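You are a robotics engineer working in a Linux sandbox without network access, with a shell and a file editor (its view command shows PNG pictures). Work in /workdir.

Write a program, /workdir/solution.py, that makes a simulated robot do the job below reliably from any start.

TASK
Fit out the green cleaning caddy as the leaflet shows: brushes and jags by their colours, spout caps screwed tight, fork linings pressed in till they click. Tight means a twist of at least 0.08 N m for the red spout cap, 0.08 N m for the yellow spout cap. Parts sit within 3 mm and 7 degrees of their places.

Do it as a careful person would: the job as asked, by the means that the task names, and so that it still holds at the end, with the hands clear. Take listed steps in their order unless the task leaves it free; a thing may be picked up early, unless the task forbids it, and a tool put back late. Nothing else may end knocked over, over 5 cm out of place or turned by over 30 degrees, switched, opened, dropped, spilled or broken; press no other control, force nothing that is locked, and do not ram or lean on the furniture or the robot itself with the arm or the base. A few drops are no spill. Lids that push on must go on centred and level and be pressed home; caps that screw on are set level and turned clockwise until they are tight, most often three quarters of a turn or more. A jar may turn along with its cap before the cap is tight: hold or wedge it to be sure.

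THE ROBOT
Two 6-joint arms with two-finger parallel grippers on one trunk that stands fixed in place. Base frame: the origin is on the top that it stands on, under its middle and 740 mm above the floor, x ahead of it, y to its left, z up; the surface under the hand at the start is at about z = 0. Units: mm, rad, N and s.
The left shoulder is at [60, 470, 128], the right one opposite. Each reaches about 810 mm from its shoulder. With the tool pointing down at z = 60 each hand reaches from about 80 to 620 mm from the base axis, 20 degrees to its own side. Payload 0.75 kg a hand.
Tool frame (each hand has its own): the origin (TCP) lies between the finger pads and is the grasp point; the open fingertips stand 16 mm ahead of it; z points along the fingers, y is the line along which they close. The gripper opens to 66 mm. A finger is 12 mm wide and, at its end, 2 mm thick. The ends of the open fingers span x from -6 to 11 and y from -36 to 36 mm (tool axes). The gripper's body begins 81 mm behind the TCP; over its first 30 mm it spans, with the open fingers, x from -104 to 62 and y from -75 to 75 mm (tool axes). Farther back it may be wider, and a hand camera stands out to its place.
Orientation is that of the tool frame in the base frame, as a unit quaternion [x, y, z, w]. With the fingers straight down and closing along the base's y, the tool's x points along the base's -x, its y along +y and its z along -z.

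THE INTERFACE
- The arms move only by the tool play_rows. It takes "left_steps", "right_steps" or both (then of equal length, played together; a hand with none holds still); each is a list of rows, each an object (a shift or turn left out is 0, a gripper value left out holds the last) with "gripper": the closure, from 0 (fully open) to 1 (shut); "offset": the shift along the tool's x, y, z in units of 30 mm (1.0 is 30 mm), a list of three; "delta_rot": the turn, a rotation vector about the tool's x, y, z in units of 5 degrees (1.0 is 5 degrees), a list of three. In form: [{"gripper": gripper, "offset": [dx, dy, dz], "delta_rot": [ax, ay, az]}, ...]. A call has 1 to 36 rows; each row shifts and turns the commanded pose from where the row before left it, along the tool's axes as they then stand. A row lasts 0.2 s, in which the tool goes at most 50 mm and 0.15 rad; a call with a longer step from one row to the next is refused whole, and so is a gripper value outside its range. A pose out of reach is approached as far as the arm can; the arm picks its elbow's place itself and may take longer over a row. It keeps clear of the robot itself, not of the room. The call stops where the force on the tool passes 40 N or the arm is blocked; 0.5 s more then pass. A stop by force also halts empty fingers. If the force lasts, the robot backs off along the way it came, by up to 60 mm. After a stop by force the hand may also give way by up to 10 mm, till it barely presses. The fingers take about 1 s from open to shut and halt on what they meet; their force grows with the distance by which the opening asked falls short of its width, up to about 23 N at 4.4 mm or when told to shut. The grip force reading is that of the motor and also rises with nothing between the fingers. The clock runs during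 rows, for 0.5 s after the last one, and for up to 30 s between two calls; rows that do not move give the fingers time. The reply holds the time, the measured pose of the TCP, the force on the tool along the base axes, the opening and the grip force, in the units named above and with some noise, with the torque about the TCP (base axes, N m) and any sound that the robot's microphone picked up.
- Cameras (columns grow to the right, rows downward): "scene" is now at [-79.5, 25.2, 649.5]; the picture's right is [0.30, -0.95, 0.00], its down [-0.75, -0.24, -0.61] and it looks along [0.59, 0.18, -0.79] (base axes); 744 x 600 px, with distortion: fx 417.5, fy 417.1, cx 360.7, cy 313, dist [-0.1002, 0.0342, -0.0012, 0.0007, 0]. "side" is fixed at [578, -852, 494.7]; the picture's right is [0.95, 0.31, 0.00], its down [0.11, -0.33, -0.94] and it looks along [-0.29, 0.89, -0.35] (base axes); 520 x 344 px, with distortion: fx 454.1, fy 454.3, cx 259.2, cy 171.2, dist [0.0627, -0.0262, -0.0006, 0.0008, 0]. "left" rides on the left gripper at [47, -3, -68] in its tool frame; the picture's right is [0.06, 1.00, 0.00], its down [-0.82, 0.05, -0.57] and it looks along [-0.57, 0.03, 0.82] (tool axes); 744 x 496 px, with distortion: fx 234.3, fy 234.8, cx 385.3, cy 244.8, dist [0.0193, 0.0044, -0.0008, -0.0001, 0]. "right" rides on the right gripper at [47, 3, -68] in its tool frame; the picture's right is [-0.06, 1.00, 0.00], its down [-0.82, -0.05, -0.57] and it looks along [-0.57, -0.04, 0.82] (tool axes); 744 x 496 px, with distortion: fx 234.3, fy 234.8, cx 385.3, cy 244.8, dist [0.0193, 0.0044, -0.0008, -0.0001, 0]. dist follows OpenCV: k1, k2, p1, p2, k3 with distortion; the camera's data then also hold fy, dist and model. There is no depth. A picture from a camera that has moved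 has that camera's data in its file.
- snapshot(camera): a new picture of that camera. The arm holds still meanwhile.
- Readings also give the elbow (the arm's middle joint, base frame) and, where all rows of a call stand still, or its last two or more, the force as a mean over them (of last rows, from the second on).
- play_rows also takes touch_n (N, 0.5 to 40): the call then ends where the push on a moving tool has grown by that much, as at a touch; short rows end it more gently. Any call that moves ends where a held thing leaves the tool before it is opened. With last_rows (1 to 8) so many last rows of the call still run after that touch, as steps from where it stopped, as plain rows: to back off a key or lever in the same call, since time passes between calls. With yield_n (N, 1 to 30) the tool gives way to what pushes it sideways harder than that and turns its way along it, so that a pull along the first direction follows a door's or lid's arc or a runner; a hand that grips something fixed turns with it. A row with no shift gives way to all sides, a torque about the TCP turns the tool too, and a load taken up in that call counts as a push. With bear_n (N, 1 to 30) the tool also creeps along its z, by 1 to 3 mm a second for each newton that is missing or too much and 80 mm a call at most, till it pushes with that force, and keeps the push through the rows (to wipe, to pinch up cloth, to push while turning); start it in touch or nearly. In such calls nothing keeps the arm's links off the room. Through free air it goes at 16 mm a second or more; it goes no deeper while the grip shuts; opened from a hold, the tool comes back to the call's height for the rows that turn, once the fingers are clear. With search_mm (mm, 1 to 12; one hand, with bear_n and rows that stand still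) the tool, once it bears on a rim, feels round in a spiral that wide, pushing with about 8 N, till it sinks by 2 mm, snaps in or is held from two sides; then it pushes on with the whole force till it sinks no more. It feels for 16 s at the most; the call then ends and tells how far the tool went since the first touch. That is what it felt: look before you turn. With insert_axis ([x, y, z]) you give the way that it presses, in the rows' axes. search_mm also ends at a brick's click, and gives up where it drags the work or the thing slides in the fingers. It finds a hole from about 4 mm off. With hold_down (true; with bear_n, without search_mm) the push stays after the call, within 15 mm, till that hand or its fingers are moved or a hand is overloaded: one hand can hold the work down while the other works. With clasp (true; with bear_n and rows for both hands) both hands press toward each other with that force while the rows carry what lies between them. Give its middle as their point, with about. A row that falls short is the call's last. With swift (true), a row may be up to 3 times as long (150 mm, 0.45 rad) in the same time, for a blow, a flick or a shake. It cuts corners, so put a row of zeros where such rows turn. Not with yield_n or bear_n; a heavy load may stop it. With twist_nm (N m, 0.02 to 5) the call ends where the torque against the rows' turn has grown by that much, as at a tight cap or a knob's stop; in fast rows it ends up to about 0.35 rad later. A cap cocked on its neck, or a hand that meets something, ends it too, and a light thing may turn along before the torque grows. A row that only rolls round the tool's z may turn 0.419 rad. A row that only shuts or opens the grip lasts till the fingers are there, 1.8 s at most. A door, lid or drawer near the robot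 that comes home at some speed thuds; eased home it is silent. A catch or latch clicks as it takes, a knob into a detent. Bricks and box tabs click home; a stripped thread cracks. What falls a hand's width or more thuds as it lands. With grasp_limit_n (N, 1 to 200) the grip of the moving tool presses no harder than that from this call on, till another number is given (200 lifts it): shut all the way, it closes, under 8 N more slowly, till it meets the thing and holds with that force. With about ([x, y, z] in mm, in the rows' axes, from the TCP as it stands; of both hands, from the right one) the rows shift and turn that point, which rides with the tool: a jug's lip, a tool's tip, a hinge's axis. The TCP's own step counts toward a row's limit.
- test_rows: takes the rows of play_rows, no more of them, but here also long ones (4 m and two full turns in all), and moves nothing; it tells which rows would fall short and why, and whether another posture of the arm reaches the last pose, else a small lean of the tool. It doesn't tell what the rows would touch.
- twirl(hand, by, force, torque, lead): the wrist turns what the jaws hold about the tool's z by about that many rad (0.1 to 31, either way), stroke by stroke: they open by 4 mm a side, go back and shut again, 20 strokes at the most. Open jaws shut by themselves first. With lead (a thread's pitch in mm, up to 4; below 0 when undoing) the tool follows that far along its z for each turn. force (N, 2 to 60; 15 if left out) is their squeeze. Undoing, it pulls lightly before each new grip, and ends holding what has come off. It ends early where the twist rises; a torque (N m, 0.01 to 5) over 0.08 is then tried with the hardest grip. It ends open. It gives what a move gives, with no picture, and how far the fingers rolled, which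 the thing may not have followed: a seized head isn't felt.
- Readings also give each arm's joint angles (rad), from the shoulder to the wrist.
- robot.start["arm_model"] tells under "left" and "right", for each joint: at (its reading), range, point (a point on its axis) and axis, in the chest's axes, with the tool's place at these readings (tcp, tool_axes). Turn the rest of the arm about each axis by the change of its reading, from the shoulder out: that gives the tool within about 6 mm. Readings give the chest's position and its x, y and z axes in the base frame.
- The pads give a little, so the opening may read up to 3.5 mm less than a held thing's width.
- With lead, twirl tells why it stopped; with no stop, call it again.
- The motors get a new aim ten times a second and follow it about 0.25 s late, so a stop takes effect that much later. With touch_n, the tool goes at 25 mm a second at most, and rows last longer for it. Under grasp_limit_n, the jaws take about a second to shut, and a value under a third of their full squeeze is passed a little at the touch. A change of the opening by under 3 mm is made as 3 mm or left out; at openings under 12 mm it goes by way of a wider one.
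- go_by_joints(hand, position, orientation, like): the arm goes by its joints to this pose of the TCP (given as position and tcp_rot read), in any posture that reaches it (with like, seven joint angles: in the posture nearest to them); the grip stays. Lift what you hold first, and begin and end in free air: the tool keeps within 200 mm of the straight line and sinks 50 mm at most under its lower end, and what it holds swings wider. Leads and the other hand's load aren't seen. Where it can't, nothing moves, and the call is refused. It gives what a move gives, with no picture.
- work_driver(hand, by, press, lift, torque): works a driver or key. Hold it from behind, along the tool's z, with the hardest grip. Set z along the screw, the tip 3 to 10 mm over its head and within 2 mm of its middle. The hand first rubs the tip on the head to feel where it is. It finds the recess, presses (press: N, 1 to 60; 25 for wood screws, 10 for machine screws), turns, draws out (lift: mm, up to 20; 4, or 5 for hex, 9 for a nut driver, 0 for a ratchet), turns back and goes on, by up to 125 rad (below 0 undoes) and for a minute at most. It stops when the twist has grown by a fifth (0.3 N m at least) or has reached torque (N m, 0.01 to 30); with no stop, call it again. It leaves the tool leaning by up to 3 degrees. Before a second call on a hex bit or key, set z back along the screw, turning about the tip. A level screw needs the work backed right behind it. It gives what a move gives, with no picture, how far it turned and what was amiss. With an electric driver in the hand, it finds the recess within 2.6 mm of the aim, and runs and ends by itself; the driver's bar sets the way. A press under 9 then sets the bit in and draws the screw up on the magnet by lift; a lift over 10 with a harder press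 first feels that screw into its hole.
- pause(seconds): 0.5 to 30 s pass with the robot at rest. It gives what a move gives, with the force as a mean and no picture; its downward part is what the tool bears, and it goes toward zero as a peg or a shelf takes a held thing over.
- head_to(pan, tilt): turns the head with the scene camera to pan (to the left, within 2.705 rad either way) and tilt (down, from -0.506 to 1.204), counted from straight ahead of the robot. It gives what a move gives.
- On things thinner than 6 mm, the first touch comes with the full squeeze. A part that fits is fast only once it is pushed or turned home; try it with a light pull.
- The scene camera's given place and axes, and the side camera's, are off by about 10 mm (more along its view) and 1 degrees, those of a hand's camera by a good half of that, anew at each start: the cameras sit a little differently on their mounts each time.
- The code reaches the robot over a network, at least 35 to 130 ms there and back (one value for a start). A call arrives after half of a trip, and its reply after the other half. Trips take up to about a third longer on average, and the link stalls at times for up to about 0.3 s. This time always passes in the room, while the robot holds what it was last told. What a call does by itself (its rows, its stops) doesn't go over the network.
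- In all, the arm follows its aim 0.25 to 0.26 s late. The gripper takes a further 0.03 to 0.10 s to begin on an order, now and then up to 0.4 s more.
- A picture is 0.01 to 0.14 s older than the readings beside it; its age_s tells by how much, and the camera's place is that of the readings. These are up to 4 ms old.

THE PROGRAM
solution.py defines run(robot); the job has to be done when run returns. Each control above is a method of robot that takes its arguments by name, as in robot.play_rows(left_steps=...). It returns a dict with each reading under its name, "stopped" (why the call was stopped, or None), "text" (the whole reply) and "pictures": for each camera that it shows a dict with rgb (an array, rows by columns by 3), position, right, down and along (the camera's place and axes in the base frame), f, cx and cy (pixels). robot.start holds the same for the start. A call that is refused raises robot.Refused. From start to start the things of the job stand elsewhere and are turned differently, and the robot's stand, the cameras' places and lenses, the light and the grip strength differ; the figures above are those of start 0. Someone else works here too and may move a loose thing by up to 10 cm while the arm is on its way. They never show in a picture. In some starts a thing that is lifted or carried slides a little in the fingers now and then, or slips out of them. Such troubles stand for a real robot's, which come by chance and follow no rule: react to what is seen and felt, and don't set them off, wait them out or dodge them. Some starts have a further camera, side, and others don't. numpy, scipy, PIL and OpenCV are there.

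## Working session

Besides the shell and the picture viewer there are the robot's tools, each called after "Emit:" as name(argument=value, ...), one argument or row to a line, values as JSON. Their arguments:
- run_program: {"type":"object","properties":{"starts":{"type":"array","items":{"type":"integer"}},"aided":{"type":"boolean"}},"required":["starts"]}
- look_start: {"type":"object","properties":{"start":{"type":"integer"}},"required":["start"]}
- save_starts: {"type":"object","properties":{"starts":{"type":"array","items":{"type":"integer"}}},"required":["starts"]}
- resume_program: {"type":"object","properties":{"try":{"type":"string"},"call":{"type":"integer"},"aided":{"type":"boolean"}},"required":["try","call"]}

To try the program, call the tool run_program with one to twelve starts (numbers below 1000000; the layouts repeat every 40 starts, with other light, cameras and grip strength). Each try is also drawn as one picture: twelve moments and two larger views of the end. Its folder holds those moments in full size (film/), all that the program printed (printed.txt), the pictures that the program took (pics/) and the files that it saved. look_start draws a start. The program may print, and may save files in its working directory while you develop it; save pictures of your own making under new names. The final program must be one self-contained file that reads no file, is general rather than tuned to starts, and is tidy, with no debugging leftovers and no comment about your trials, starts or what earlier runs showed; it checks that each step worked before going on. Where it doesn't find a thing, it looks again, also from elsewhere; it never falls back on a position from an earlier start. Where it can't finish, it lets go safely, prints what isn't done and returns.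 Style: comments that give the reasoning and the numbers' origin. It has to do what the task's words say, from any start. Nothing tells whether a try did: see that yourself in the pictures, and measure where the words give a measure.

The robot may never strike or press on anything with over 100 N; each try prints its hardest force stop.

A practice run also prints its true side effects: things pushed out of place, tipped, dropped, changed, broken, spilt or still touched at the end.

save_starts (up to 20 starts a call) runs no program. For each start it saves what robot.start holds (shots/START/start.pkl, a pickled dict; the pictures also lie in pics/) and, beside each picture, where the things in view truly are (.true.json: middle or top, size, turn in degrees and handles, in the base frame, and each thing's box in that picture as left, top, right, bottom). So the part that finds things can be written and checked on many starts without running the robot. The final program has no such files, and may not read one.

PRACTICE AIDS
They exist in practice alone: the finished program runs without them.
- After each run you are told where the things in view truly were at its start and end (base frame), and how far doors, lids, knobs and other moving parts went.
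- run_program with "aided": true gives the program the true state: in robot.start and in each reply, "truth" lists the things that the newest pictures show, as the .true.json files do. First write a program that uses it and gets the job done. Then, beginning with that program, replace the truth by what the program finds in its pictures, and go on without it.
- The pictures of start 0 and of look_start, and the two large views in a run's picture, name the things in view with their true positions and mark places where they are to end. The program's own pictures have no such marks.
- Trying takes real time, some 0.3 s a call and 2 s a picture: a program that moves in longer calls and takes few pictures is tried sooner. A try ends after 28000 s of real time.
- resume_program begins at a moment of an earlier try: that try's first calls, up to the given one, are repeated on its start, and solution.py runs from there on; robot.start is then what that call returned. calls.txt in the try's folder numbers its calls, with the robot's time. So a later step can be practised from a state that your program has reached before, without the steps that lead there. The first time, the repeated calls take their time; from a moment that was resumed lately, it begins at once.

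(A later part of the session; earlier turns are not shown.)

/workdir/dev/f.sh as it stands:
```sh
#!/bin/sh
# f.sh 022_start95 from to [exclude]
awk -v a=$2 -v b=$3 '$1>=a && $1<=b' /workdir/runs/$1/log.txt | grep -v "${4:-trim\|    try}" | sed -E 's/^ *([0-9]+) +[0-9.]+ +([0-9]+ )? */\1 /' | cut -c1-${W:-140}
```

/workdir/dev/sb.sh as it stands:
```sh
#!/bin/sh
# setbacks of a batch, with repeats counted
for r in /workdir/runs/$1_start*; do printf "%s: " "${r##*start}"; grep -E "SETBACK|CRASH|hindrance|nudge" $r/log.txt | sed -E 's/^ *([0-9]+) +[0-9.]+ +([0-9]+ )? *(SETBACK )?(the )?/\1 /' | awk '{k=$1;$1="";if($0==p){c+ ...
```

Emit:
run_program(
  starts=[105,106,107,110,111,112,113,115,116,117,95,54],
  aided=true,
)

```text
start 105: the program ran to its end; ended at 1205 s after 917 calls; force stops 0; side effects: none; picture: runs/023_start105/film.png
truly, at the start (base frame, mm): caddy fork middle [445.0, 525.0, 85.0], turned -90.0 degrees; caddy fork middle [445.0, 595.0, 85.0], turned -90.0 degrees; three colour tip block middle [203.0, 635.0, 32.0], turned 116.0 degrees; red bore brush middle [455.0, 262.0, 56.0], turned -90.0 degrees; yellow bore brush middle [455.0, 430.0, 56.0], turned -90.0 degrees; blue bore brush middle [455.0, 206.0, 56.0], turned -90.0 degrees; red patch jag middle [455.0, 150.0, 47.0], turned -90.0 degrees; yellow patch jag middle [455.0, 318.0, 47.0], turned -90.0 degrees; blue patch jag middle [455.0, 374.0, 47.0], turned -90.0 degrees; square solvent bottle middle [260.0, -56.0, 55.0], turned 131.0 degrees; square oil bottle middle [399.0, -48.0, 52.0], turned -122.0 degrees; patch tin middle [218.0, 60.0, 27.0], turned 103.0 degrees; wooden rod handle middle [410.0, -105.0, 71.0], turned -90.0 degrees; brass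 rod guide middle [551.0, 50.0, 15.0], turned 46.0 degrees; orange fork lining middle [455.0, 680.0, 34.0], turned -90.0 degrees; orange fork lining middle [370.0, 680.0, 34.0], turned -90.0 degrees
truly, at the end (base frame, mm): caddy fork middle [310.0, 452.0, 90.0], turned -90.0 degrees; caddy fork middle [310.0, 128.0, 90.0], turned -90.0 degrees; three colour tip block middle [277.0, 364.0, 42.0], turned -90.0 degrees; red bore brush middle [292.0, 399.0, 86.0], turned 77.0 degrees; yellow bore brush middle [292.0, 365.0, 86.0], turned -117.0 degrees; blue bore brush middle [292.0, 329.0, 86.0], turned 76.0 degrees; red patch jag middle [262.0, 399.0, 77.0], turned -74.0 degrees; yellow patch jag middle [263.0, 364.0, 77.0], turned -29.0 degrees; blue patch jag middle [263.0, 329.0, 77.0], turned 153.0 degrees; square solvent bottle middle [348.0, 250.0, 61.0], turned 1.0 degrees; square oil bottle middle [280.0, 188.0, 58.0], turned -89.0 degrees; patch tin middle [274.0, 262.0, 43.0], turned 168.0 degrees; wooden rod handle middle [351.0, 395.0, 75.0], turned 92.0 degrees; brass rod guide middle [352.0, 335.0, 57.0], turned 112.0 degrees; orange fork lining middle [310.0, 128.0, 142.0], turned 90.0 degrees; orange fork lining middle [310.0, 452.0, 142.0], turned 90.0 degrees
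The caddy is fitted out.

start 106: the program ran to its end; ended at 1319 s after 952 calls; force stops 0; side effects: none; picture: runs/023_start106/film.png
truly, at the start (base frame, mm): caddy fork middle [445.0, 525.0, 85.0], turned -90.0 degrees; caddy fork middle [445.0, 595.0, 85.0], turned -90.0 degrees; three colour tip block middle [229.0, 636.0, 32.0], turned 158.0 degrees; red bore brush middle [455.0, 262.0, 56.0], turned -90.0 degrees; yellow bore brush middle [455.0, 430.0, 56.0], turned -90.0 degrees; blue bore brush middle [455.0, 206.0, 56.0], turned -90.0 degrees; red patch jag middle [455.0, 150.0, 47.0], turned -90.0 degrees; yellow patch jag middle [455.0, 318.0, 47.0], turned -90.0 degrees; blue patch jag middle [455.0, 374.0, 47.0], turned -90.0 degrees; square solvent bottle middle [414.0, 47.0, 55.0], turned -168.0 degrees; square oil bottle middle [540.0, 34.0, 40.0], turned -158.0 degrees; patch tin middle [170.0, 255.0, 21.0], turned -63.0 degrees; wooden rod handle middle [410.0, -105.0, 71.0], turned -90.0 degrees; brass rod guide middle [213.0, 25.0, 27.0], turned -21.0 degrees; orange fork lining middle [504.0, 649.0, 25.0], turned 25.0 degrees; orange fork lining middle [361.0, 665.0, 25.0], turned -44.0 degrees
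truly, at the end (base frame, mm): caddy fork middle [310.0, 452.0, 90.0], turned -90.0 degrees; caddy fork middle [311.0, 128.0, 90.0], turned -90.0 degrees; three colour tip block middle [279.0, 366.0, 42.0], turned -90.0 degrees; red bore brush middle [294.0, 400.0, 86.0], turned -41.0 degrees; yellow bore brush middle [294.0, 366.0, 86.0], turned 2.0 degrees; blue bore brush middle [294.0, 331.0, 86.0], turned 73.0 degrees; red patch jag middle [264.0, 400.0, 77.0], turned -49.0 degrees; yellow patch jag middle [264.0, 365.0, 77.0], turned -68.0 degrees; blue patch jag middle [264.0, 331.0, 77.0], turned 139.0 degrees; square solvent bottle middle [349.0, 250.0, 61.0], turned -89.0 degrees; square oil bottle middle [280.0, 188.0, 58.0], turned -2.0 degrees; patch tin middle [275.0, 262.0, 43.0], turned 145.0 degrees; wooden rod handle middle [353.0, 395.0, 75.0], turned 92.0 degrees; brass rod guide middle [352.0, 335.0, 57.0], turned 50.0 degrees; orange fork lining middle [311.0, 128.0, 142.0], turned 91.0 degrees; orange fork lining middle [310.0, 452.0, 142.0], turned 90.0 degrees
The caddy is fitted out.

start 107: the program ran to its end; ended at 1477 s after 1112 calls; force stops 0; side effects: none; picture: runs/023_start107/film.png
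truly, at the start (base frame, mm): caddy fork middle [445.0, 425.0, 85.0], turned -90.0 degrees; caddy fork middle [445.0, 495.0, 85.0], turned -90.0 degrees; three colour tip block middle [167.0, 229.0, 27.0], turned -101.0 degrees; red bore brush middle [455.0, 162.0, 56.0], turned -90.0 degrees; yellow bore brush middle [455.0, 330.0, 56.0], turned -90.0 degrees; blue bore brush middle [455.0, 106.0, 56.0], turned -90.0 degrees; red patch jag middle [455.0, 50.0, 47.0], turned -90.0 degrees; yellow patch jag middle [455.0, 218.0, 47.0], turned -90.0 degrees; blue patch jag middle [455.0, 274.0, 47.0], turned -90.0 degrees; square solvent bottle middle [466.0, -65.0, 55.0], turned 14.0 degrees; square oil bottle middle [435.0, -1.0, 52.0], turned -50.0 degrees; patch tin middle [187.0, -126.0, 25.0], turned 75.0 degrees; wooden rod handle middle [410.0, -205.0, 71.0], turned -90.0 degrees; brass rod guide middle [491.0, 7.0, 27.0], turned -81.0 degrees; orange fork lining middle [471.0, 558.0, 25.0], turned -164.0 degrees; orange fork lining middle [338.0, 524.0, 25.0], turned 155.0 degrees
truly, at the end (base frame, mm): caddy fork middle [311.0, 352.0, 90.0], turned -90.0 degrees; caddy fork middle [311.0, 28.0, 90.0], turned -90.0 degrees; three colour tip block middle [279.0, 266.0, 42.0], turned -90.0 degrees; red bore brush middle [294.0, 300.0, 86.0], turned 23.0 degrees; yellow bore brush middle [294.0, 265.0, 86.0], turned 66.0 degrees; blue bore brush middle [294.0, 231.0, 86.0], turned 74.0 degrees; red patch jag middle [264.0, 301.0, 77.0], turned -178.0 degrees; yellow patch jag middle [264.0, 266.0, 77.0], turned 12.0 degrees; blue patch jag middle [264.0, 230.0, 77.0], turned 34.0 degrees; square solvent bottle middle [348.0, 150.0, 61.0], turned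 -180.0 degrees; square oil bottle middle [280.0, 88.0, 58.0], turned 2.0 degrees; patch tin middle [273.0, 163.0, 43.0], turned 84.0 degrees; wooden rod handle middle [352.0, 295.0, 75.0], turned -91.0 degrees; brass rod guide middle [352.0, 235.0, 57.0], turned -49.0 degrees; orange fork lining middle [311.0, 28.0, 142.0], turned 90.0 degrees; orange fork lining middle [311.0, 352.0, 142.0], turned -90.0 degrees
The caddy is fitted out.

start 110: the program ran to its end; ended at 1391 s after 1079 calls; force stops 0; side effects: none; picture: runs/023_start110/film.png
truly, at the start (base frame, mm): caddy fork middle [445.0, 425.0, 85.0], turned -90.0 degrees; caddy fork middle [445.0, 495.0, 85.0], turned -90.0 degrees; three colour tip block middle [299.0, 464.0, 32.0], turned 141.0 degrees; red bore brush middle [455.0, 162.0, 56.0], turned -90.0 degrees; yellow bore brush middle [455.0, 330.0, 56.0], turned -90.0 degrees; blue bore brush middle [455.0, 106.0, 56.0], turned -90.0 degrees; red patch jag middle [455.0, 50.0, 47.0], turned -90.0 degrees; yellow patch jag middle [455.0, 218.0, 47.0], turned -90.0 degrees; blue patch jag middle [455.0, 274.0, 47.0], turned -90.0 degrees; square solvent bottle middle [577.0, -72.0, 22.0], turned 129.0 degrees; square oil bottle middle [275.0, -59.0, 52.0], turned 123.0 degrees; patch tin middle [181.0, 98.0, 23.0], turned -89.0 degrees; wooden rod handle middle [410.0, -205.0, 71.0], turned -90.0 degrees; brass rod guide middle [314.0, -146.0, 27.0], turned 38.0 degrees; orange fork lining middle [479.0, 582.0, 25.0], turned 133.0 degrees; orange fork lining middle [370.0, 580.0, 34.0], turned -90.0 degrees
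truly, at the end (base frame, mm): caddy fork middle [310.0, 351.0, 90.0], turned -90.0 degrees; caddy fork middle [310.0, 27.0, 90.0], turned 90.0 degrees; three colour tip block middle [277.0, 265.0, 42.0], turned -90.0 degrees; red bore brush middle [292.0, 300.0, 86.0], turned 152.0 degrees; yellow bore brush middle [292.0, 265.0, 86.0], turned -75.0 degrees; blue bore brush middle [292.0, 230.0, 86.0], turned 88.0 degrees; red patch jag middle [263.0, 300.0, 77.0], turned -58.0 degrees; yellow patch jag middle [263.0, 265.0, 77.0], turned -104.0 degrees; blue patch jag middle [262.0, 230.0, 77.0], turned -59.0 degrees; square solvent bottle middle [348.0, 150.0, 61.0], turned -1.0 degrees; square oil bottle middle [280.0, 88.0, 58.0], turned 179.0 degrees; patch tin middle [273.0, 163.0, 43.0], turned 89.0 degrees; wooden rod handle middle [352.0, 295.0, 75.0], turned -87.0 degrees; brass rod guide middle [352.0, 234.0, 57.0], turned -112.0 degrees; orange fork lining middle [310.0, 27.0, 142.0], turned 90.0 degrees; orange fork lining middle [310.0, 351.0, 142.0], turned -90.0 degrees
The caddy is fitted out.

start 111: the program ran to its end; ended at 1225 s after 930 calls; force stops 0; side effects: none; picture: runs/023_start111/film.png
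truly, at the start (base frame, mm): caddy fork middle [445.0, 425.0, 85.0], turned -90.0 degrees; caddy fork middle [445.0, 495.0, 85.0], turned -90.0 degrees; three colour tip block middle [297.0, 476.0, 32.0], turned -84.0 degrees; red bore brush middle [455.0, 162.0, 56.0], turned -90.0 degrees; yellow bore brush middle [455.0, 330.0, 56.0], turned -90.0 degrees; blue bore brush middle [455.0, 106.0, 56.0], turned -90.0 degrees; red patch jag middle [455.0, 50.0, 47.0], turned -90.0 degrees; yellow patch jag middle [455.0, 218.0, 47.0], turned -90.0 degrees; blue patch jag middle [455.0, 274.0, 47.0], turned -90.0 degrees; square solvent bottle middle [307.0, -50.0, 55.0], turned -73.0 degrees; square oil bottle middle [237.0, -130.0, 52.0], turned 61.0 degrees; patch tin middle [167.0, -6.0, 15.0], turned 156.0 degrees; wooden rod handle middle [410.0, -205.0, 71.0], turned -90.0 degrees; brass rod guide middle [453.0, -82.0, 27.0], turned -85.0 degrees; orange fork lining middle [475.0, 541.0, 25.0], turned -119.0 degrees; orange fork lining middle [370.0, 580.0, 34.0], turned -90.0 degrees
truly, at the end (base frame, mm): caddy fork middle [310.0, 352.0, 90.0], turned -90.0 degrees; caddy fork middle [310.0, 27.0, 90.0], turned 90.0 degrees; three colour tip block middle [278.0, 265.0, 42.0], turned -90.0 degrees; red bore brush middle [292.0, 300.0, 86.0], turned -82.0 degrees; yellow bore brush middle [293.0, 265.0, 86.0], turned 48.0 degrees; blue bore brush middle [292.0, 230.0, 86.0], turned 115.0 degrees; red patch jag middle [263.0, 300.0, 77.0], turned -61.0 degrees; yellow patch jag middle [262.0, 265.0, 77.0], turned 168.0 degrees; blue patch jag middle [263.0, 230.0, 77.0], turned -112.0 degrees; square solvent bottle middle [348.0, 150.0, 61.0], turned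 2.0 degrees; square oil bottle middle [280.0, 88.0, 58.0], turned 88.0 degrees; patch tin middle [273.0, 161.0, 43.0], turned -55.0 degrees; wooden rod handle middle [353.0, 296.0, 75.0], turned -78.0 degrees; brass rod guide middle [353.0, 234.0, 57.0], turned -22.0 degrees; orange fork lining middle [310.0, 27.0, 142.0], turned -90.0 degrees; orange fork lining middle [310.0, 352.0, 142.0], turned -90.0 degrees
The caddy is fitted out.

start 112: the program ran to its end; ended at 1427 s after 1053 calls; force stops 0; side effects: none; picture: runs/023_start112/film.png
truly, at the start (base frame, mm): caddy fork middle [445.0, 425.0, 85.0], turned -90.0 degrees; caddy fork middle [445.0, 495.0, 85.0], turned -90.0 degrees; three colour tip block middle [335.0, 494.0, 32.0], turned 65.0 degrees; red bore brush middle [455.0, 162.0, 56.0], turned -90.0 degrees; yellow bore brush middle [455.0, 330.0, 56.0], turned -90.0 degrees; blue bore brush middle [455.0, 106.0, 56.0], turned -90.0 degrees; red patch jag middle [455.0, 50.0, 47.0], turned -90.0 degrees; yellow patch jag middle [455.0, 218.0, 47.0], turned -90.0 degrees; blue patch jag middle [455.0, 274.0, 47.0], turned -90.0 degrees; square solvent bottle middle [232.0, -161.0, 55.0], turned -138.0 degrees; square oil bottle middle [467.0, -203.0, 52.0], turned 93.0 degrees; patch tin middle [543.0, -157.0, 15.0], turned 165.0 degrees; wooden rod handle middle [410.0, -205.0, 71.0], turned -90.0 degrees; brass rod guide middle [518.0, -50.0, 15.0], turned 92.0 degrees; orange fork lining middle [455.0, 580.0, 34.0], turned -90.0 degrees; orange fork lining middle [370.0, 580.0, 34.0], turned -90.0 degrees
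truly, at the end (base frame, mm): caddy fork middle [310.0, 352.0, 90.0], turned -90.0 degrees; caddy fork middle [310.0, 28.0, 90.0], turned -90.0 degrees; three colour tip block middle [277.0, 264.0, 42.0], turned -90.0 degrees; red bore brush middle [292.0, 300.0, 86.0], turned -75.0 degrees; yellow bore brush middle [292.0, 265.0, 86.0], turned 55.0 degrees; blue bore brush middle [292.0, 230.0, 86.0], turned 108.0 degrees; red patch jag middle [262.0, 299.0, 77.0], turned 144.0 degrees; yellow patch jag middle [263.0, 264.0, 77.0], turned 32.0 degrees; blue patch jag middle [262.0, 230.0, 77.0], turned 43.0 degrees; square solvent bottle middle [349.0, 150.0, 61.0], turned -90.0 degrees; square oil bottle middle [280.0, 88.0, 58.0], turned 2.0 degrees; patch tin middle [273.0, 163.0, 43.0], turned 13.0 degrees; wooden rod handle middle [352.0, 295.0, 75.0], turned -77.0 degrees; brass rod guide middle [352.0, 235.0, 57.0], turned 145.0 degrees; orange fork lining middle [310.0, 28.0, 142.0], turned 90.0 degrees; orange fork lining middle [310.0, 352.0, 142.0], turned 90.0 degrees
The caddy is fitted out.

start 113: the program ran to its end; ended at 1166 s after 931 calls; force stops 0; side effects: none; picture: runs/023_start113/film.png
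truly, at the start (base frame, mm): caddy fork middle [445.0, 525.0, 85.0], turned -90.0 degrees; caddy fork middle [445.0, 595.0, 85.0], turned -90.0 degrees; three colour tip block middle [264.0, 541.0, 32.0], turned -179.0 degrees; red bore brush middle [455.0, 262.0, 56.0], turned -90.0 degrees; yellow bore brush middle [455.0, 430.0, 56.0], turned -90.0 degrees; blue bore brush middle [455.0, 206.0, 56.0], turned -90.0 degrees; red patch jag middle [455.0, 150.0, 47.0], turned -90.0 degrees; yellow patch jag middle [455.0, 318.0, 47.0], turned -90.0 degrees; blue patch jag middle [455.0, 374.0, 47.0], turned -90.0 degrees; square solvent bottle middle [129.0, 188.0, 22.0], turned -180.0 degrees; square oil bottle middle [463.0, -101.0, 52.0], turned -127.0 degrees; patch tin middle [221.0, -98.0, 27.0], turned -104.0 degrees; wooden rod handle middle [410.0, -105.0, 71.0], turned -90.0 degrees; brass rod guide middle [548.0, 13.0, 15.0], turned -21.0 degrees; orange fork lining middle [455.0, 680.0, 34.0], turned -90.0 degrees; orange fork lining middle [340.0, 662.0, 25.0], turned -68.0 degrees
truly, at the end (base frame, mm): caddy fork middle [310.0, 452.0, 90.0], turned -90.0 degrees; caddy fork middle [310.0, 128.0, 90.0], turned -90.0 degrees; three colour tip block middle [277.0, 366.0, 42.0], turned -90.0 degrees; red bore brush middle [293.0, 401.0, 86.0], turned -51.0 degrees; yellow bore brush middle [292.0, 366.0, 86.0], turned 34.0 degrees; blue bore brush middle [292.0, 331.0, 86.0], turned 79.0 degrees; red patch jag middle [263.0, 401.0, 77.0], turned -63.0 degrees; yellow patch jag middle [262.0, 366.0, 77.0], turned 30.0 degrees; blue patch jag middle [263.0, 331.0, 77.0], turned 10.0 degrees; square solvent bottle middle [347.0, 251.0, 61.0],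 turned -90.0 degrees; square oil bottle middle [280.0, 188.0, 58.0], turned -89.0 degrees; patch tin middle [273.0, 262.0, 43.0], turned 2.0 degrees; wooden rod handle middle [352.0, 395.0, 75.0], turned 90.0 degrees; brass rod guide middle [352.0, 335.0, 57.0], turned 54.0 degrees; orange fork lining middle [310.0, 128.0, 142.0], turned -90.0 degrees; orange fork lining middle [310.0, 452.0, 142.0], turned -90.0 degrees
Giving up on the red cap: the red cap can't be gripped where it lies.
Giving up on the red cap: the red cap can't be gripped where it lies.
Not done: red cap

start 115: the program ran to its end; ended at 1293 s after 933 calls; force stops 0; side effects: none; picture: runs/023_start115/film.png
truly, at the start (base frame, mm): caddy fork middle [445.0, 425.0, 85.0], turned -90.0 degrees; caddy fork middle [445.0, 495.0, 85.0], turned -90.0 degrees; three colour tip block middle [282.0, 444.0, 32.0], turned 119.0 degrees; red bore brush middle [455.0, 162.0, 56.0], turned -90.0 degrees; yellow bore brush middle [455.0, 330.0, 56.0], turned -90.0 degrees; blue bore brush middle [455.0, 106.0, 56.0], turned -90.0 degrees; red patch jag middle [455.0, 50.0, 47.0], turned -90.0 degrees; yellow patch jag middle [455.0, 218.0, 47.0], turned -90.0 degrees; blue patch jag middle [455.0, 274.0, 47.0], turned -90.0 degrees; square solvent bottle middle [97.0, -153.0, 22.0], turned -35.0 degrees; square oil bottle middle [282.0, -177.0, 52.0], turned 178.0 degrees; patch tin middle [179.0, 53.0, 22.0], turned 18.0 degrees; wooden rod handle middle [410.0, -205.0, 71.0], turned -90.0 degrees; brass rod guide middle [538.0, -105.0, 15.0], turned 24.0 degrees; orange fork lining middle [455.0, 580.0, 34.0], turned -90.0 degrees; orange fork lining middle [370.0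, 580.0, 34.0], turned -90.0 degrees
truly, at the end (base frame, mm): caddy fork middle [311.0, 352.0, 90.0], turned -90.0 degrees; caddy fork middle [310.0, 28.0, 90.0], turned -90.0 degrees; three colour tip block middle [277.0, 266.0, 42.0], turned -90.0 degrees; red bore brush middle [292.0, 301.0, 86.0], turned -16.0 degrees; yellow bore brush middle [292.0, 266.0, 86.0], turned 66.0 degrees; blue bore brush middle [292.0, 230.0, 86.0], turned 115.0 degrees; red patch jag middle [263.0, 301.0, 77.0], turned 75.0 degrees; yellow patch jag middle [262.0, 266.0, 77.0], turned 0.0 degrees; blue patch jag middle [262.0, 231.0, 77.0], turned -15.0 degrees; square solvent bottle middle [348.0, 150.0, 61.0], turned 179.0 degrees; square oil bottle middle [280.0, 88.0, 58.0], turned 92.0 degrees; patch tin middle [273.0, 162.0, 43.0], turned -14.0 degrees; wooden rod handle middle [352.0, 294.0, 75.0], turned -174.0 degrees; brass rod guide middle [352.0, 235.0, 57.0], turned 67.0 degrees; orange fork lining middle [310.0, 28.0, 142.0], turned 90.0 degrees; orange fork lining middle [311.0, 352.0, 142.0], turned -90.0 degrees
The caddy is fitted out.

start 116: the program ran to its end; ended at 2684 s after 1757 calls; force stops 0; side effects: none; picture: runs/023_start116/film.png
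truly, at the start (base frame, mm): caddy fork middle [445.0, 375.0, 85.0], turned -90.0 degrees; caddy fork middle [445.0, 445.0, 85.0], turned -90.0 degrees; three colour tip block middle [232.0, 500.0, 32.0], turned -165.0 degrees; red bore brush middle [455.0, 112.0, 56.0], turned -90.0 degrees; yellow bore brush middle [455.0, 280.0, 56.0], turned -90.0 degrees; blue bore brush middle [455.0, 56.0, 56.0], turned -90.0 degrees; red patch jag middle [455.0, 0.0, 47.0], turned -90.0 degrees; yellow patch jag middle [455.0, 168.0, 47.0], turned -90.0 degrees; blue patch jag middle [455.0, 224.0, 47.0], turned -90.0 degrees; square solvent bottle middle [503.0, -250.0, 55.0], turned 111.0 degrees; square oil bottle middle [545.0, -127.0, 40.0], turned -112.0 degrees; patch tin middle [218.0, -252.0, 27.0], turned 135.0 degrees; wooden rod handle middle [410.0, -255.0, 71.0], turned -90.0 degrees; brass rod guide middle [494.0, -157.0, 27.0], turned -78.0 degrees; orange fork lining middle [501.0, 531.0, 25.0], turned 30.0 degrees; orange fork lining middle [408.0, 538.0, 25.0], turned 42.0 degrees
truly, at the end (base frame, mm): caddy fork middle [310.0, 302.0, 90.0], turned -90.0 degrees; caddy fork middle [309.0, -23.0, 90.0], turned 90.0 degrees; three colour tip block middle [278.0, 214.0, 42.0], turned -90.0 degrees; red bore brush middle [292.0, 248.0, 86.0], turned -16.0 degrees; yellow bore brush middle [292.0, 214.0, 86.0], turned 58.0 degrees; blue bore brush middle [293.0, 179.0, 86.0], turned 108.0 degrees; red patch jag middle [263.0, 249.0, 77.0], turned 175.0 degrees; yellow patch jag middle [263.0, 214.0, 77.0], turned -30.0 degrees; blue patch jag middle [263.0, 179.0, 77.0], turned -125.0 degrees; square solvent bottle middle [348.0, 100.0, 61.0],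 turned 91.0 degrees; square oil bottle middle [280.0, 38.0, 58.0], turned -2.0 degrees; patch tin middle [273.0, 112.0, 43.0], turned -19.0 degrees; wooden rod handle middle [351.0, 244.0, 75.0], turned -165.0 degrees; brass rod guide middle [352.0, 185.0, 57.0], turned -161.0 degrees; orange fork lining middle [309.0, -23.0, 142.0], turned -90.0 degrees; orange fork lining middle [310.0, 302.0, 142.0], turned 90.0 degrees
Giving up on the red cap: the red cap does not sit in its place.
The caddy is fitted out.

start 117: the program ran to its end; ended at 2084 s after 1700 calls; force stops 0; side effects: none; picture: runs/023_start117/film.png
truly, at the start (base frame, mm): caddy fork middle [445.0, 425.0, 85.0], turned -90.0 degrees; caddy fork middle [445.0, 495.0, 85.0], turned -90.0 degrees; three colour tip block middle [263.0, 550.0, 32.0], turned -124.0 degrees; red bore brush middle [455.0, 162.0, 56.0], turned -90.0 degrees; yellow bore brush middle [455.0, 330.0, 56.0], turned -90.0 degrees; blue bore brush middle [455.0, 106.0, 56.0], turned -90.0 degrees; red patch jag middle [455.0, 50.0, 47.0], turned -90.0 degrees; yellow patch jag middle [455.0, 218.0, 47.0], turned -90.0 degrees; blue patch jag middle [455.0, 274.0, 47.0], turned -90.0 degrees; square solvent bottle middle [496.0, -140.0, 55.0], turned -64.0 degrees; square oil bottle middle [538.0, -72.0, 40.0], turned -19.0 degrees; patch tin middle [176.0, 125.0, 22.0], turned 5.0 degrees; wooden rod handle middle [410.0, -205.0, 71.0], turned -90.0 degrees; brass rod guide middle [236.0, -18.0, 27.0], turned 18.0 degrees; orange fork lining middle [455.0, 580.0, 34.0], turned -90.0 degrees; orange fork lining middle [370.0, 580.0, 34.0], turned -90.0 degrees
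truly, at the end (base frame, mm): caddy fork middle [310.0, 352.0, 90.0], turned -90.0 degrees; caddy fork middle [311.0, 28.0, 90.0], turned 90.0 degrees; three colour tip block middle [277.0, 265.0, 42.0], turned -90.0 degrees; red bore brush middle [292.0, 300.0, 86.0], turned 116.0 degrees; yellow bore brush middle [292.0, 265.0, 86.0], turned 58.0 degrees; blue bore brush middle [292.0, 230.0, 86.0], turned 108.0 degrees; red patch jag middle [262.0, 300.0, 77.0], turned 70.0 degrees; yellow patch jag middle [262.0, 266.0, 77.0], turned -6.0 degrees; blue patch jag middle [262.0, 230.0, 77.0], turned -127.0 degrees; square solvent bottle middle [349.0, 150.0, 61.0], turned 0.0 degrees; square oil bottle middle [280.0, 107.0, 60.0], turned 0.0 degrees; patch tin middle [273.0, 162.0, 43.0], turned -142.0 degrees; wooden rod handle middle [352.0, 295.0, 75.0], turned -105.0 degrees; brass rod guide middle [352.0, 235.0, 57.0], turned -52.0 degrees; orange fork lining middle [311.0, 28.0, 142.0], turned 90.0 degrees; orange fork lining middle [310.0, 352.0, 142.0], turned 90.0 degrees
Giving up on the yellow cap: the yellow cap does not sit in its place.
Not done: yellow cap

start 95: the program ran to its end; ended at 1431 s after 1076 calls; force stops 0; side effects: none; picture: runs/023_start95/film.png
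truly, at the start (base frame, mm): caddy fork middle [445.0, 425.0, 85.0], turned -90.0 degrees; caddy fork middle [445.0, 495.0, 85.0], turned -90.0 degrees; three colour tip block middle [323.0, 499.0, 32.0], turned 29.0 degrees; red bore brush middle [455.0, 162.0, 56.0], turned -90.0 degrees; yellow bore brush middle [455.0, 330.0, 56.0], turned -90.0 degrees; blue bore brush middle [455.0, 106.0, 56.0], turned -90.0 degrees; red patch jag middle [455.0, 50.0, 47.0], turned -90.0 degrees; yellow patch jag middle [455.0, 218.0, 47.0], turned -90.0 degrees; blue patch jag middle [455.0, 274.0, 47.0], turned -90.0 degrees; square solvent bottle middle [378.0, -36.0, 55.0], turned -33.0 degrees; square oil bottle middle [198.0, -156.0, 52.0], turned 119.0 degrees; patch tin middle [200.0, -78.0, 27.0], turned 128.0 degrees; wooden rod handle middle [410.0, -205.0, 71.0], turned -90.0 degrees; brass rod guide middle [446.0, -46.0, 27.0], turned -28.0 degrees; orange fork lining middle [479.0, 562.0, 25.0], turned 170.0 degrees; orange fork lining middle [370.0, 580.0, 34.0], turned -90.0 degrees
truly, at the end (base frame, mm): caddy fork middle [311.0, 352.0, 90.0], turned -90.0 degrees; caddy fork middle [310.0, 28.0, 90.0], turned -90.0 degrees; three colour tip block middle [279.0, 266.0, 42.0], turned -90.0 degrees; red bore brush middle [293.0, 301.0, 86.0], turned 111.0 degrees; yellow bore brush middle [293.0, 266.0, 86.0], turned -3.0 degrees; blue bore brush middle [293.0, 231.0, 86.0], turned 109.0 degrees; red patch jag middle [264.0, 300.0, 77.0], turned 106.0 degrees; yellow patch jag middle [264.0, 266.0, 77.0], turned 0.0 degrees; blue patch jag middle [264.0, 230.0, 77.0], turned 132.0 degrees; square solvent bottle middle [348.0, 150.0, 61.0], turned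 0.0 degrees; square oil bottle middle [280.0, 88.0, 58.0], turned 179.0 degrees; patch tin middle [275.0, 163.0, 43.0], turned -101.0 degrees; wooden rod handle middle [352.0, 295.0, 75.0], turned -79.0 degrees; brass rod guide middle [352.0, 235.0, 57.0], turned -25.0 degrees; orange fork lining middle [310.0, 28.0, 142.0], turned -90.0 degrees; orange fork lining middle [311.0, 352.0, 142.0], turned 90.0 degrees
The caddy is fitted out.

start 54: the program ran to its end; ended at 1232 s after 929 calls; force stops 0; side effects: none; picture: runs/023_start54/film.png
truly, at the start (base frame, mm): caddy fork middle [445.0, 525.0, 85.0], turned -90.0 degrees; caddy fork middle [445.0, 595.0, 85.0], turned -90.0 degrees; three colour tip block middle [217.0, 594.0, 32.0], turned 35.0 degrees; red bore brush middle [455.0, 262.0, 56.0], turned -90.0 degrees; yellow bore brush middle [455.0, 430.0, 56.0], turned -90.0 degrees; blue bore brush middle [455.0, 206.0, 56.0], turned -90.0 degrees; red patch jag middle [455.0, 150.0, 47.0], turned -90.0 degrees; yellow patch jag middle [455.0, 318.0, 47.0], turned -90.0 degrees; blue patch jag middle [455.0, 374.0, 47.0], turned -90.0 degrees; square solvent bottle middle [335.0, -73.0, 55.0], turned -96.0 degrees; square oil bottle middle [197.0, 76.0, 52.0], turned -125.0 degrees; patch tin middle [174.0, 287.0, 21.0], turned 4.0 degrees; wooden rod handle middle [410.0, -105.0, 71.0], turned -90.0 degrees; brass rod guide middle [389.0, 3.0, 27.0], turned -28.0 degrees; orange fork lining middle [499.0, 674.0, 25.0], turned -39.0 degrees; orange fork lining middle [406.0, 698.0, 25.0], turned 25.0 degrees
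truly, at the end (base frame, mm): caddy fork middle [311.0, 452.0, 90.0], turned -90.0 degrees; caddy fork middle [311.0, 127.0, 90.0], turned -90.0 degrees; three colour tip block middle [277.0, 366.0, 42.0], turned -90.0 degrees; red bore brush middle [292.0, 400.0, 86.0], turned 87.0 degrees; yellow bore brush middle [292.0, 366.0, 86.0], turned 43.0 degrees; blue bore brush middle [292.0, 331.0, 86.0], turned -44.0 degrees; red patch jag middle [262.0, 400.0, 77.0], turned -60.0 degrees; yellow patch jag middle [262.0, 366.0, 77.0], turned -29.0 degrees; blue patch jag middle [263.0, 330.0, 77.0], turned -2.0 degrees; square solvent bottle middle [348.0, 250.0, 61.0], turned 91.0 degrees; square oil bottle middle [280.0, 188.0, 58.0], turned -89.0 degrees; patch tin middle [273.0, 262.0, 43.0], turned -146.0 degrees; wooden rod handle middle [352.0, 395.0, 75.0], turned 91.0 degrees; brass rod guide middle [352.0, 335.0, 57.0], turned 159.0 degrees; orange fork lining middle [311.0, 127.0, 142.0], turned 90.0 degrees; orange fork lining middle [311.0, 452.0, 142.0], turned -90.0 degrees
The caddy is fitted out.
```

```bash
cd /workdir/dev; ./sb.sh 023 | cut -c1-400; grep -h "SLID" ../runs/023*/log.txt | wc -l; grep -n "red cap" ../runs/023_start113/log.txt | cut -c1-170 | head -30
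```

```text
105: 402 fingers did not get round the solvent bottle x2
106: 895 fork lining is no longer where it was
107: 124 fingers did not close on the brass guide as they should x2; 373 red brush is no longer where it was
110: 92 tip block slipped out of the fingers x2; 202 brass guide does not sit in its place
111: 
112: 137 fingers did not close on the brass guide as they should x4
113: 513 red cap can't be gripped where it lies x20
115: 150 fingers did not get round the brass guide
116: 471 solvent bottle is no longer where it was; 643 red cap does not sit in its place; 772 red cap does not go in; 798 fingers did not get round the red cap; 828 red cap does not sit in its place x4; 1067 red cap does not get tight; 1078 red cap has moved; 1112 red cap does not sit in its place; 1657 red cap can't be gripped where it lies
117: 245 yellow jag does not show between the fingers; 686 yellow cap does not sit in its place; 704 yellow cap has moved x2; 868 yellow cap does not sit in its place; 883 yellow cap is no longer where it was; 1029 yellow cap does not sit in its place; 1194 yellow cap does not go in; 1304 yellow cap does not get tight; 1326 fingers did not close on the yellow cap as they should; 1387 yellow cap do
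54: 360 blue brush slipped out of the fingers
95: 129 fingers did not get round the brass guide
3
22:  74   93.4    16     try red cap [409.18 127.78] w6.7 n3 0.86 (413.8,119.9,25.4 t89.7 a-96 y-96.6)
23:  74   93.4    16   detect red cap 0.86 (413.8,119.9,25.4 t89.7 a-96 y-96.6)
400: 513  627.3    54 ===== red cap
401: 513  627.3    54 SETBACK the red cap can't be gripped where it lies
403: 517  631.2    55     try red cap [373.86 139.88] w0.8 n1 0.35 (365.6,139.4,72.5 t62.8 a167 y167.0)
404: 517  631.2    55   detect red cap 0.35 (365.6,139.4,72.5 t62.8 a167 y167.0)
405: 517  631.2    55     try red cap [373.86 139.88] w0.8 n1 0.35 (365.6,139.4,72.5 t62.8 a167 y167.0)
406: 517  631.2    55   detect red cap 0.35 (365.6,139.4,72.5 t62.8 a167 y167.0)
408: 520  634.6    56     try red cap [373.86 139.88] w0.8 n2 0.00 none
409: 520  634.6    56     try red cap [405.78 128.43] w0.8 n2 0.92 (410.0,120.7,25.4 t89.5 a-96 y-96.4)
410: 520  634.6    56   detect red cap 0.92 (410.0,120.7,25.4 t89.5 a-96 y-96.4)
411: 520  634.6    57 SETBACK the red cap can't be gripped where it lies
413: 522  637.2    58     try red cap [405.66 128.49] w0.8 n1 0.93 (410.0,120.7,25.4 t89.8 a-96 y-96.3)
414: 522  637.2    58   detect red cap 0.93 (410.0,120.7,25.4 t89.8 a-96 y-96.3)
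415: 522  637.2    58 SETBACK the red cap can't be gripped where it lies
417: 524  639.1    59     try red cap [405.72 128.81] w0.8 n1 0.91 (410.3,121.0,24.6 t89.7 a-96 y-96.2) lean
418: 524  639.1    59   detect red cap 0.91 (410.3,121.0,24.6 t89.7 a-96 y-96.2) lean
419: 524  639.1    59 SETBACK the red cap can't be gripped where it lies
421: 526  641.0    60     try red cap [405.76 128.69] w0.8 n1 0.91 (410.1,120.8,25.5 t89.8 a-96 y-96.1)
422: 526  641.0    60   detect red cap 0.91 (410.1,120.8,25.5 t89.8 a-96 y-96.1)
423: 526  641.0    60 SETBACK the red cap can't be gripped where it lies
425: 528  643.0    61     try red cap [405.64 128.51] w0.8 n1 0.91 (410.0,120.8,25.4 t89.8 a-96 y-96.3)
426: 528  643.0    61   detect red cap 0.91 (410.0,120.8,25.4 t89.8 a-96 y-96.3)
427: 528  643.0    61 SETBACK the red cap can't be gripped where it lies
429: 530  645.1    62     try red cap [405.74 128.73] w0.8 n1 0.91 (410.1,120.7,25.5 t89.8 a-96 y-96.2)
430: 530  645.1    62   detect red cap 0.91 (410.1,120.7,25.5 t89.8 a-96 y-96.2)
431: 530  645.1    63 SETBACK the red cap can't be gripped where it lies
433: 532  647.1    63     try red cap [405.62 128.77] w0.8 n1 0.93 (410.0,120.8,25.5 t89.7 a-96 y-96.4)
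434: 532  647.1    63   detect red cap 0.93 (410.0,120.8,25.5 t89.7 a-96 y-96.4)
435: 532  647.1    64 SETBACK the red cap can't be gripped where it lies
```

```bash
cd /workdir/dev; grep -n "=====\|SETBACK" ../runs/023_start117/log.txt | cut -c1-120 | sed -n 10,50p; grep -n "=====\|SETBACK" ../runs/023_start116/log.txt | cut -c1-120 | sed -n 10,50p
```

```text
276: 366  422.9    34 ===== blue brush
301: 398  461.8    35 ===== solvent bottle
351: 465  543.3    44 ===== oil bottle
402: 535  622.8    52 ===== red cap
461: 629  844.0    57 ===== yellow cap
509: 686  905.8    61 SETBACK the yellow cap does not sit in its place
523: 704  929.8    66 SETBACK the yellow cap has moved
538: 717  951.4    72 SETBACK the yellow cap has moved
650: 868 1134.8    86 SETBACK the yellow cap does not sit in its place
661: 883 1167.2    89 SETBACK the yellow cap is no longer where it was
780:1029 1324.2    93 SETBACK the yellow cap does not sit in its place
908:1194 1507.9    98 SETBACK the yellow cap does not go in
972:1304 1632.4   103 SETBACK the yellow cap does not get tight
988:1326 1665.3   107 SETBACK the fingers did not close on the yellow cap as they should
1036:1387 1738.2   111 SETBACK the yellow cap does not sit in its place
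1037:1387 1738.2   111 ===== rod handle
1071:1426 1784.4   113 ===== left fork
1107:1467 1826.3   114 ===== right fork
1164:1534 1900.5   115 ===== left lining
1218:1603 1977.4   120 ===== right lining
335: 438  562.2    46 ===== solvent bottle
356: 471  611.7    54 SETBACK the solvent bottle is no longer where it was
390: 508  659.8    59 ===== oil bottle
439: 577  744.3    64 ===== red cap
492: 643  826.0    69 SETBACK the red cap does not sit in its place
584: 772  978.6    71 SETBACK the red cap does not go in
602: 798 1006.1    73 SETBACK the fingers did not get round the red cap
629: 828 1039.1    74 SETBACK the red cap does not sit in its place
677: 887 1111.0    79 SETBACK the red cap does not sit in its place
706: 920 1145.7    80 SETBACK the red cap does not sit in its place
734: 952 1178.8    81 SETBACK the red cap does not sit in its place
774:1067 1647.1    83 SETBACK the red cap does not get tight
783:1078 1661.0    84 SETBACK the red cap has moved
816:1112 1697.8    85 SETBACK the red cap does not sit in its place
817:1112 1697.8    85 ===== yellow cap
869:1198 1894.9    89 ===== rod handle
916:1263 1989.4    98 ===== left fork
952:1304 2032.5   100 ===== right fork
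989:1346 2083.7   101 ===== left lining
1061:1445 2205.7   109 ===== right lining
1154:1562 2353.8   119 ===== solvent bottle
1227:1654 2485.7   135 ===== red cap
1232:1657 2490.0   137 SETBACK the red cap can't be gripped where it lies
```

```bash
cd /workdir/dev; ./f.sh 023_start116 600 665 'trim' | cut -c1-140; echo; ./f.sh 023_start117 650 720 'trim' | cut -c1-140
```

```text
600 grip 0.86 0.87 [-0.5 -0.1 0.4 | 0.0 2.5 0.1] [-1.0 -0.2 1.5 | -0.1 3.1 0.2]
606 released [0.1 -0.0 -0.0 | -0.1 -0.1 -0.1]
609 confirm red cap 0.84 (301.1,-103.8,25.4 t86.5 a75 y75.6)
609 pick red cap left 2.5 (303.4,-107.5,32.4 t26.5 a-105 y75.3) (0, 0, 10) 48.7 skew0
615 confirm red cap 0.99 (301.3,-103.0,26.6 t89.7 a75 y75.5)
615 together 2 0.90 (301.3,-103.1,25.4 t88.2 a75 y75.5)
615 pick red cap left 2.5 (303.2,-106.4,32.5 t28.5 a-97 y75.2) (0, 0, 10) 48.7 skew0
620 at part [1.2 -0.5 -0.7 | -0.0 0.1 0.1]
621 confirm red cap 0.89 (301.7,-102.7,25.1 t86.6 a75 y75.4)
621 together 3 0.91 (301.7,-102.8,25.4 t87.3 a75 y75.3)
621 shifted [-0.3 -0.3 -0.1 | -0.1 -1.0 0.1]
624 shut 25.9 of 26.7 [-0.3 -0.5 -0.7 | -0.4 1.1 -0.0]
626 carry True (352.1,98.8,96.8 t0.0 a0 y-150.3) (358.3,102.4,113.8 t58.9 a-150 y-150.3)
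630 loose 0.71 222 [-0.59 -2.59 -1.68] [-0.06  0.07 -0.06]
630 grip 0.90 0.91 [-0.9 -0.0 0.4 | 0.2 -1.2 -0.4] [-1.2 0.0 0.7 | 0.2 -1.5 -0.5]
630 host 0.71 263 [-0.16  0.31  0.38] [ 0.46 -1.13 -0.21]
634 feel r0.0 level 8.3 [0.31 0.36 7.22] [-0.5  0.8  1.2]
635 feel r0.0 level 5.8 [0.11 0.22 6.23] [ 4.6 -2.  -0.4]
636 feel r1.0 level 3.8 [-0.3   0.48  1.47] [-0.1 -0.1 -1.8]
637 feel r0.0 level 0.3 [-0.57 -0.39  0.82] [-1.5  1.2  3.4]
638 feel r1.0 level 0.1 [-0.4 -0.6  0.8] [-4.7  1.8  1.2]
638 down True [-0.4 -0.6 0.8 | 0.1 0.2 0.0] [-4.7  1.8  1.2]
640 released [0.1 0.2 0.0 | -0.1 0.0 -0.1]
643 loose 0.66 261 [-2.16 -2.63 -1.48] [-0.24  0.14  0.74]
643 inspect 0.90 [7.8 2.9 1.0 | -0.3 0.0 7.9] (353.7,102.5,118.2 t1.1 a-161 y-141.7)
643 inspect 0.89 [8.0 3.0 1.0 | 0.0 -0.4 2.6] (353.8,102.5,118.2 t1.6 a-159 y-147.0)
643 confirm red cap 0.91 (352.4,101.7,117.8 t1.2 a-168 y-135.8)
643 SETBACK the red cap does not sit in its place
643 pick red cap left 0.3 (359.4,99.6,117.9 t1.2 a10 y-16.1) (0, 0, 10) 48.7 skew0
647 confirm red cap 0.91 (348.7,100.0,116.5 t0.2 a88 y-143.4)
647 together 2 0.93 (348.8,100.2,116.5 t1.3 a38 y-141.7)
647 pick red cap left -0.7 (355.9,98.6,116.5 t1.3 a-141 y-7.0) (0, 0, 10) 48.7 skew0
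652 at part [0.4 -0.2 -0.7 | -0.1 0.2 0.1]
653 confirm red cap 0.84 (348.6,99.4,115.8 t0.3 a0 y-143.9)
653 together 3 0.92 (348.6,99.4,116.0 t0.7 a17 y-144.4)
653 shifted [0.2 -0.8 0.5 | -0.6 -0.3 -0.0]
656 shut 25.9 of 26.7 [-0.2 -0.5 -0.1 | -0.6 0.2 0.2]
658 carry True (350.3,98.5,97.2 t1.2 a-157 y44.5) (352.0,100.3,117.1 t1.0 a17 y44.5)
661 grip 0.86 0.86 [-0.5 -0.0 0.3 | -0.9 0.7 0.1] [-0.6 0.0 0.6 | -1.1 0.9 0.4]
661 host 0.24 33 [ 0.08 -0.21 -0.03] [0.12 0.06 0.1 ]

652 STOP play_rows stopped in row 3 (left hand): the force on the tool changed by as much as was asked; the commanded pose now lies on the r
654 released [-0.4 -0.6 0.1 | 0.2 -0.2 -0.1]
657 confirm yellow cap 0.94 (244.1,563.2,31.9 t0.7 a70 y-57.7)
657 pick yellow cap left 1.5 (245.5,564.7,31.9 t0.7 a-109 y-57.2) (0, 0, 10) 48.7 skew0
661 loose 0.81 165 [1.   0.29 0.7 ] [ 0.23  0.24 -0.65]
661 confirm yellow cap 0.89 (244.1,563.8,32.3 t0.5 a27 y-56.8)
661 together 2 0.91 (244.1,563.8,32.2 t0.5 a32 y-56.7)
661 pick yellow cap left 0.4 (245.5,565.3,32.2 t0.5 a-146 y-56.2) (0, 0, 10) 48.7 skew0
666 at part [0.1 0.0 0.3 | 0.0 -0.1 0.1]
667 confirm yellow cap 0.78 (243.6,563.7,32.0 t1.2 a-54 y-57.0)
667 together 3 0.89 (243.6,563.8,32.3 t0.6 a-39 y-57.0)
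667 shifted [0.3 -0.4 -0.1 | -0.3 0.6 -0.0]
668 shut 25.4 of 26.7 [0.3 -0.3 0.2 | -0.3 -0.4 -0.4]
670 carry True (283.8,92.3,90.8 t0.0 a0 y-44.5) (286.0,90.1,111.0 t0.4 a-44 y-44.5)
673 grip 0.78 0.79 [-0.4 -0.0 0.2 | -0.3 -0.5 0.0] [-1.2 -0.0 0.9 | -0.6 4.0 0.3]
673 host 0.62 61 [-0.41 -0.1  -0.23] [-0.03 -0.07 -0.07]
676 feel r0.0 level 7.8 [ 0.53 -0.09  7.5 ] [ 0.9 -1.5  2. ]
677 feel r0.0 level 6.0 [0.29 0.19 6.12] [-0.9  0.4  0.5]
678 feel r0.0 level 2.8 [0.2  0.26 2.67] [ 0.7 -0.2  0.8]
679 feel r0.0 level -0.0 [ 0.35 -0.11 -0.43] [ 0.8 -0.6  1.8]
680 feel r0.0 level -2.0 [ 0.32 -0.13 -0.72] [-1.3 -0.3  7.8]
681 feel r1.0 level -0.3 [-0.27  0.75 -0.23] [ 0.3 -0.1 -0.2]
681 down True [-0.3 0.8 -0.2 | 0.2 0.0 0.0] [ 0.3 -0.1 -0.2]
683 released [0.8 0.5 -0.2 | -0.1 0.2 -0.0]
686 inspect 0.41 [-1.0 -0.4 2.3 | -0.8 0.1 16.0] (278.5,87.8,112.9 t0.8 a98 y-28.9)
686 inspect 0.38 [-3.5 -0.1 3.3 | 1.0 4.0 5.4] (277.4,87.6,113.8 t4.1 a-11 y-39.5)
686 confirm yellow cap 0.66 (288.7,92.1,120.8 t0.5 a73 y12.4)
686 SETBACK the yellow cap does not sit in its place
686 pick yellow cap left 0.3 (295.3,95.6,120.8 t0.5 a-106 y-17.1) (0, 0, 10) 48.7 skew0
690 confirm yellow cap 0.56 (308.7,113.9,92.3 t71.5 a-141 y-142.6) lean
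690 pick yellow cap right 7.0 (318.4,121.2,105.3 t35.0 a56 y42.7) (0, 0, 10) 48.7 skew0
696 confirm yellow cap 0.62 (307.8,112.0,92.5 t56.9 a-138 y-133.5) lean
696 together 2 0.55 (308.6,112.7,91.8 t56.9 a-138 y-140.2) lean
696 pick yellow cap right 5.9 (317.7,119.4,107.1 t35.1 a63 y48.5) (0, 0, 10) 48.7 skew0
701 at part [1.5 0.7 0.8 | -0.1 0.1 -0.2]
702 confirm yellow cap 0.51 (313.4,117.7,88.3 t50.2 a-140 y-142.7) lean
702 together 3 0.62 (314.2,118.6,87.7 t50.3 a-140 y-136.6) lean
702 shifted [-3.3 -0.8 6.3 | -0.0 -6.7 -0.5]
704 SETBACK the yellow cap has moved
704 pick yellow cap right 7.0 (317.5,121.9,99.9 t40.0 a48 y-136.1) (0, 0, 10) 48.7 skew0
707 confirm yellow cap 0.67 (310.9,115.5,95.3 t51.6 a-142 y-139.4) lean
707 together 3 0.48 (311.3,115.2,95.1 t51.5 a-139 y-121.0) lean
707 pick yellow cap right 7.5 (316.2,117.2,107.1 t42.4 a67 y-129.4) (0, 0, 10) 48.7 skew0
709 confirm yellow cap 0.71 (312.1,114.0,94.9 t52.4 a-139 y-146.7) lean
709 together 2 0.65 (312.1,112.8,97.7 t51.9 a-139 y-138.2) lean
709 pick yellow cap right 6.3 (317.3,115.0,109.6 t41.1 a67 y-128.2) (0, 0, 10) 48.7 skew0
714 at part [-0.5 -0.5 0.8 | 0.0 0.0 0.3]
715 confirm yellow cap 0.58 (312.5,115.2,94.6 t53.1 a-140 y-140.1) lean
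715 together 3 0.66 (312.5,116.0,92.2 t51.6 a-140 y-140.1) lean
715 shifted [-1.7 -0.3 6.1 | 0.0 0.4 0.7]
717 SETBACK the yellow cap has moved
717 pick yellow cap right 8.8 (325.0,119.0,105.8 t56.4 a98 y72.2) (0, 0, 10) 48.7 skew0
720 confirm yellow cap 0.64 (312.2,116.1,88.8 t50.9 a-139 y-140.6) lean
720 together 3 0.68 (312.3,115.8,89.0 t49.8 a-140 y-147.3) lean
720 pick yellow cap right 8.4 (325.0,118.4,102.5 t59.8 a100 y76.8) (0, 0, 10) 48.7 skew0
```

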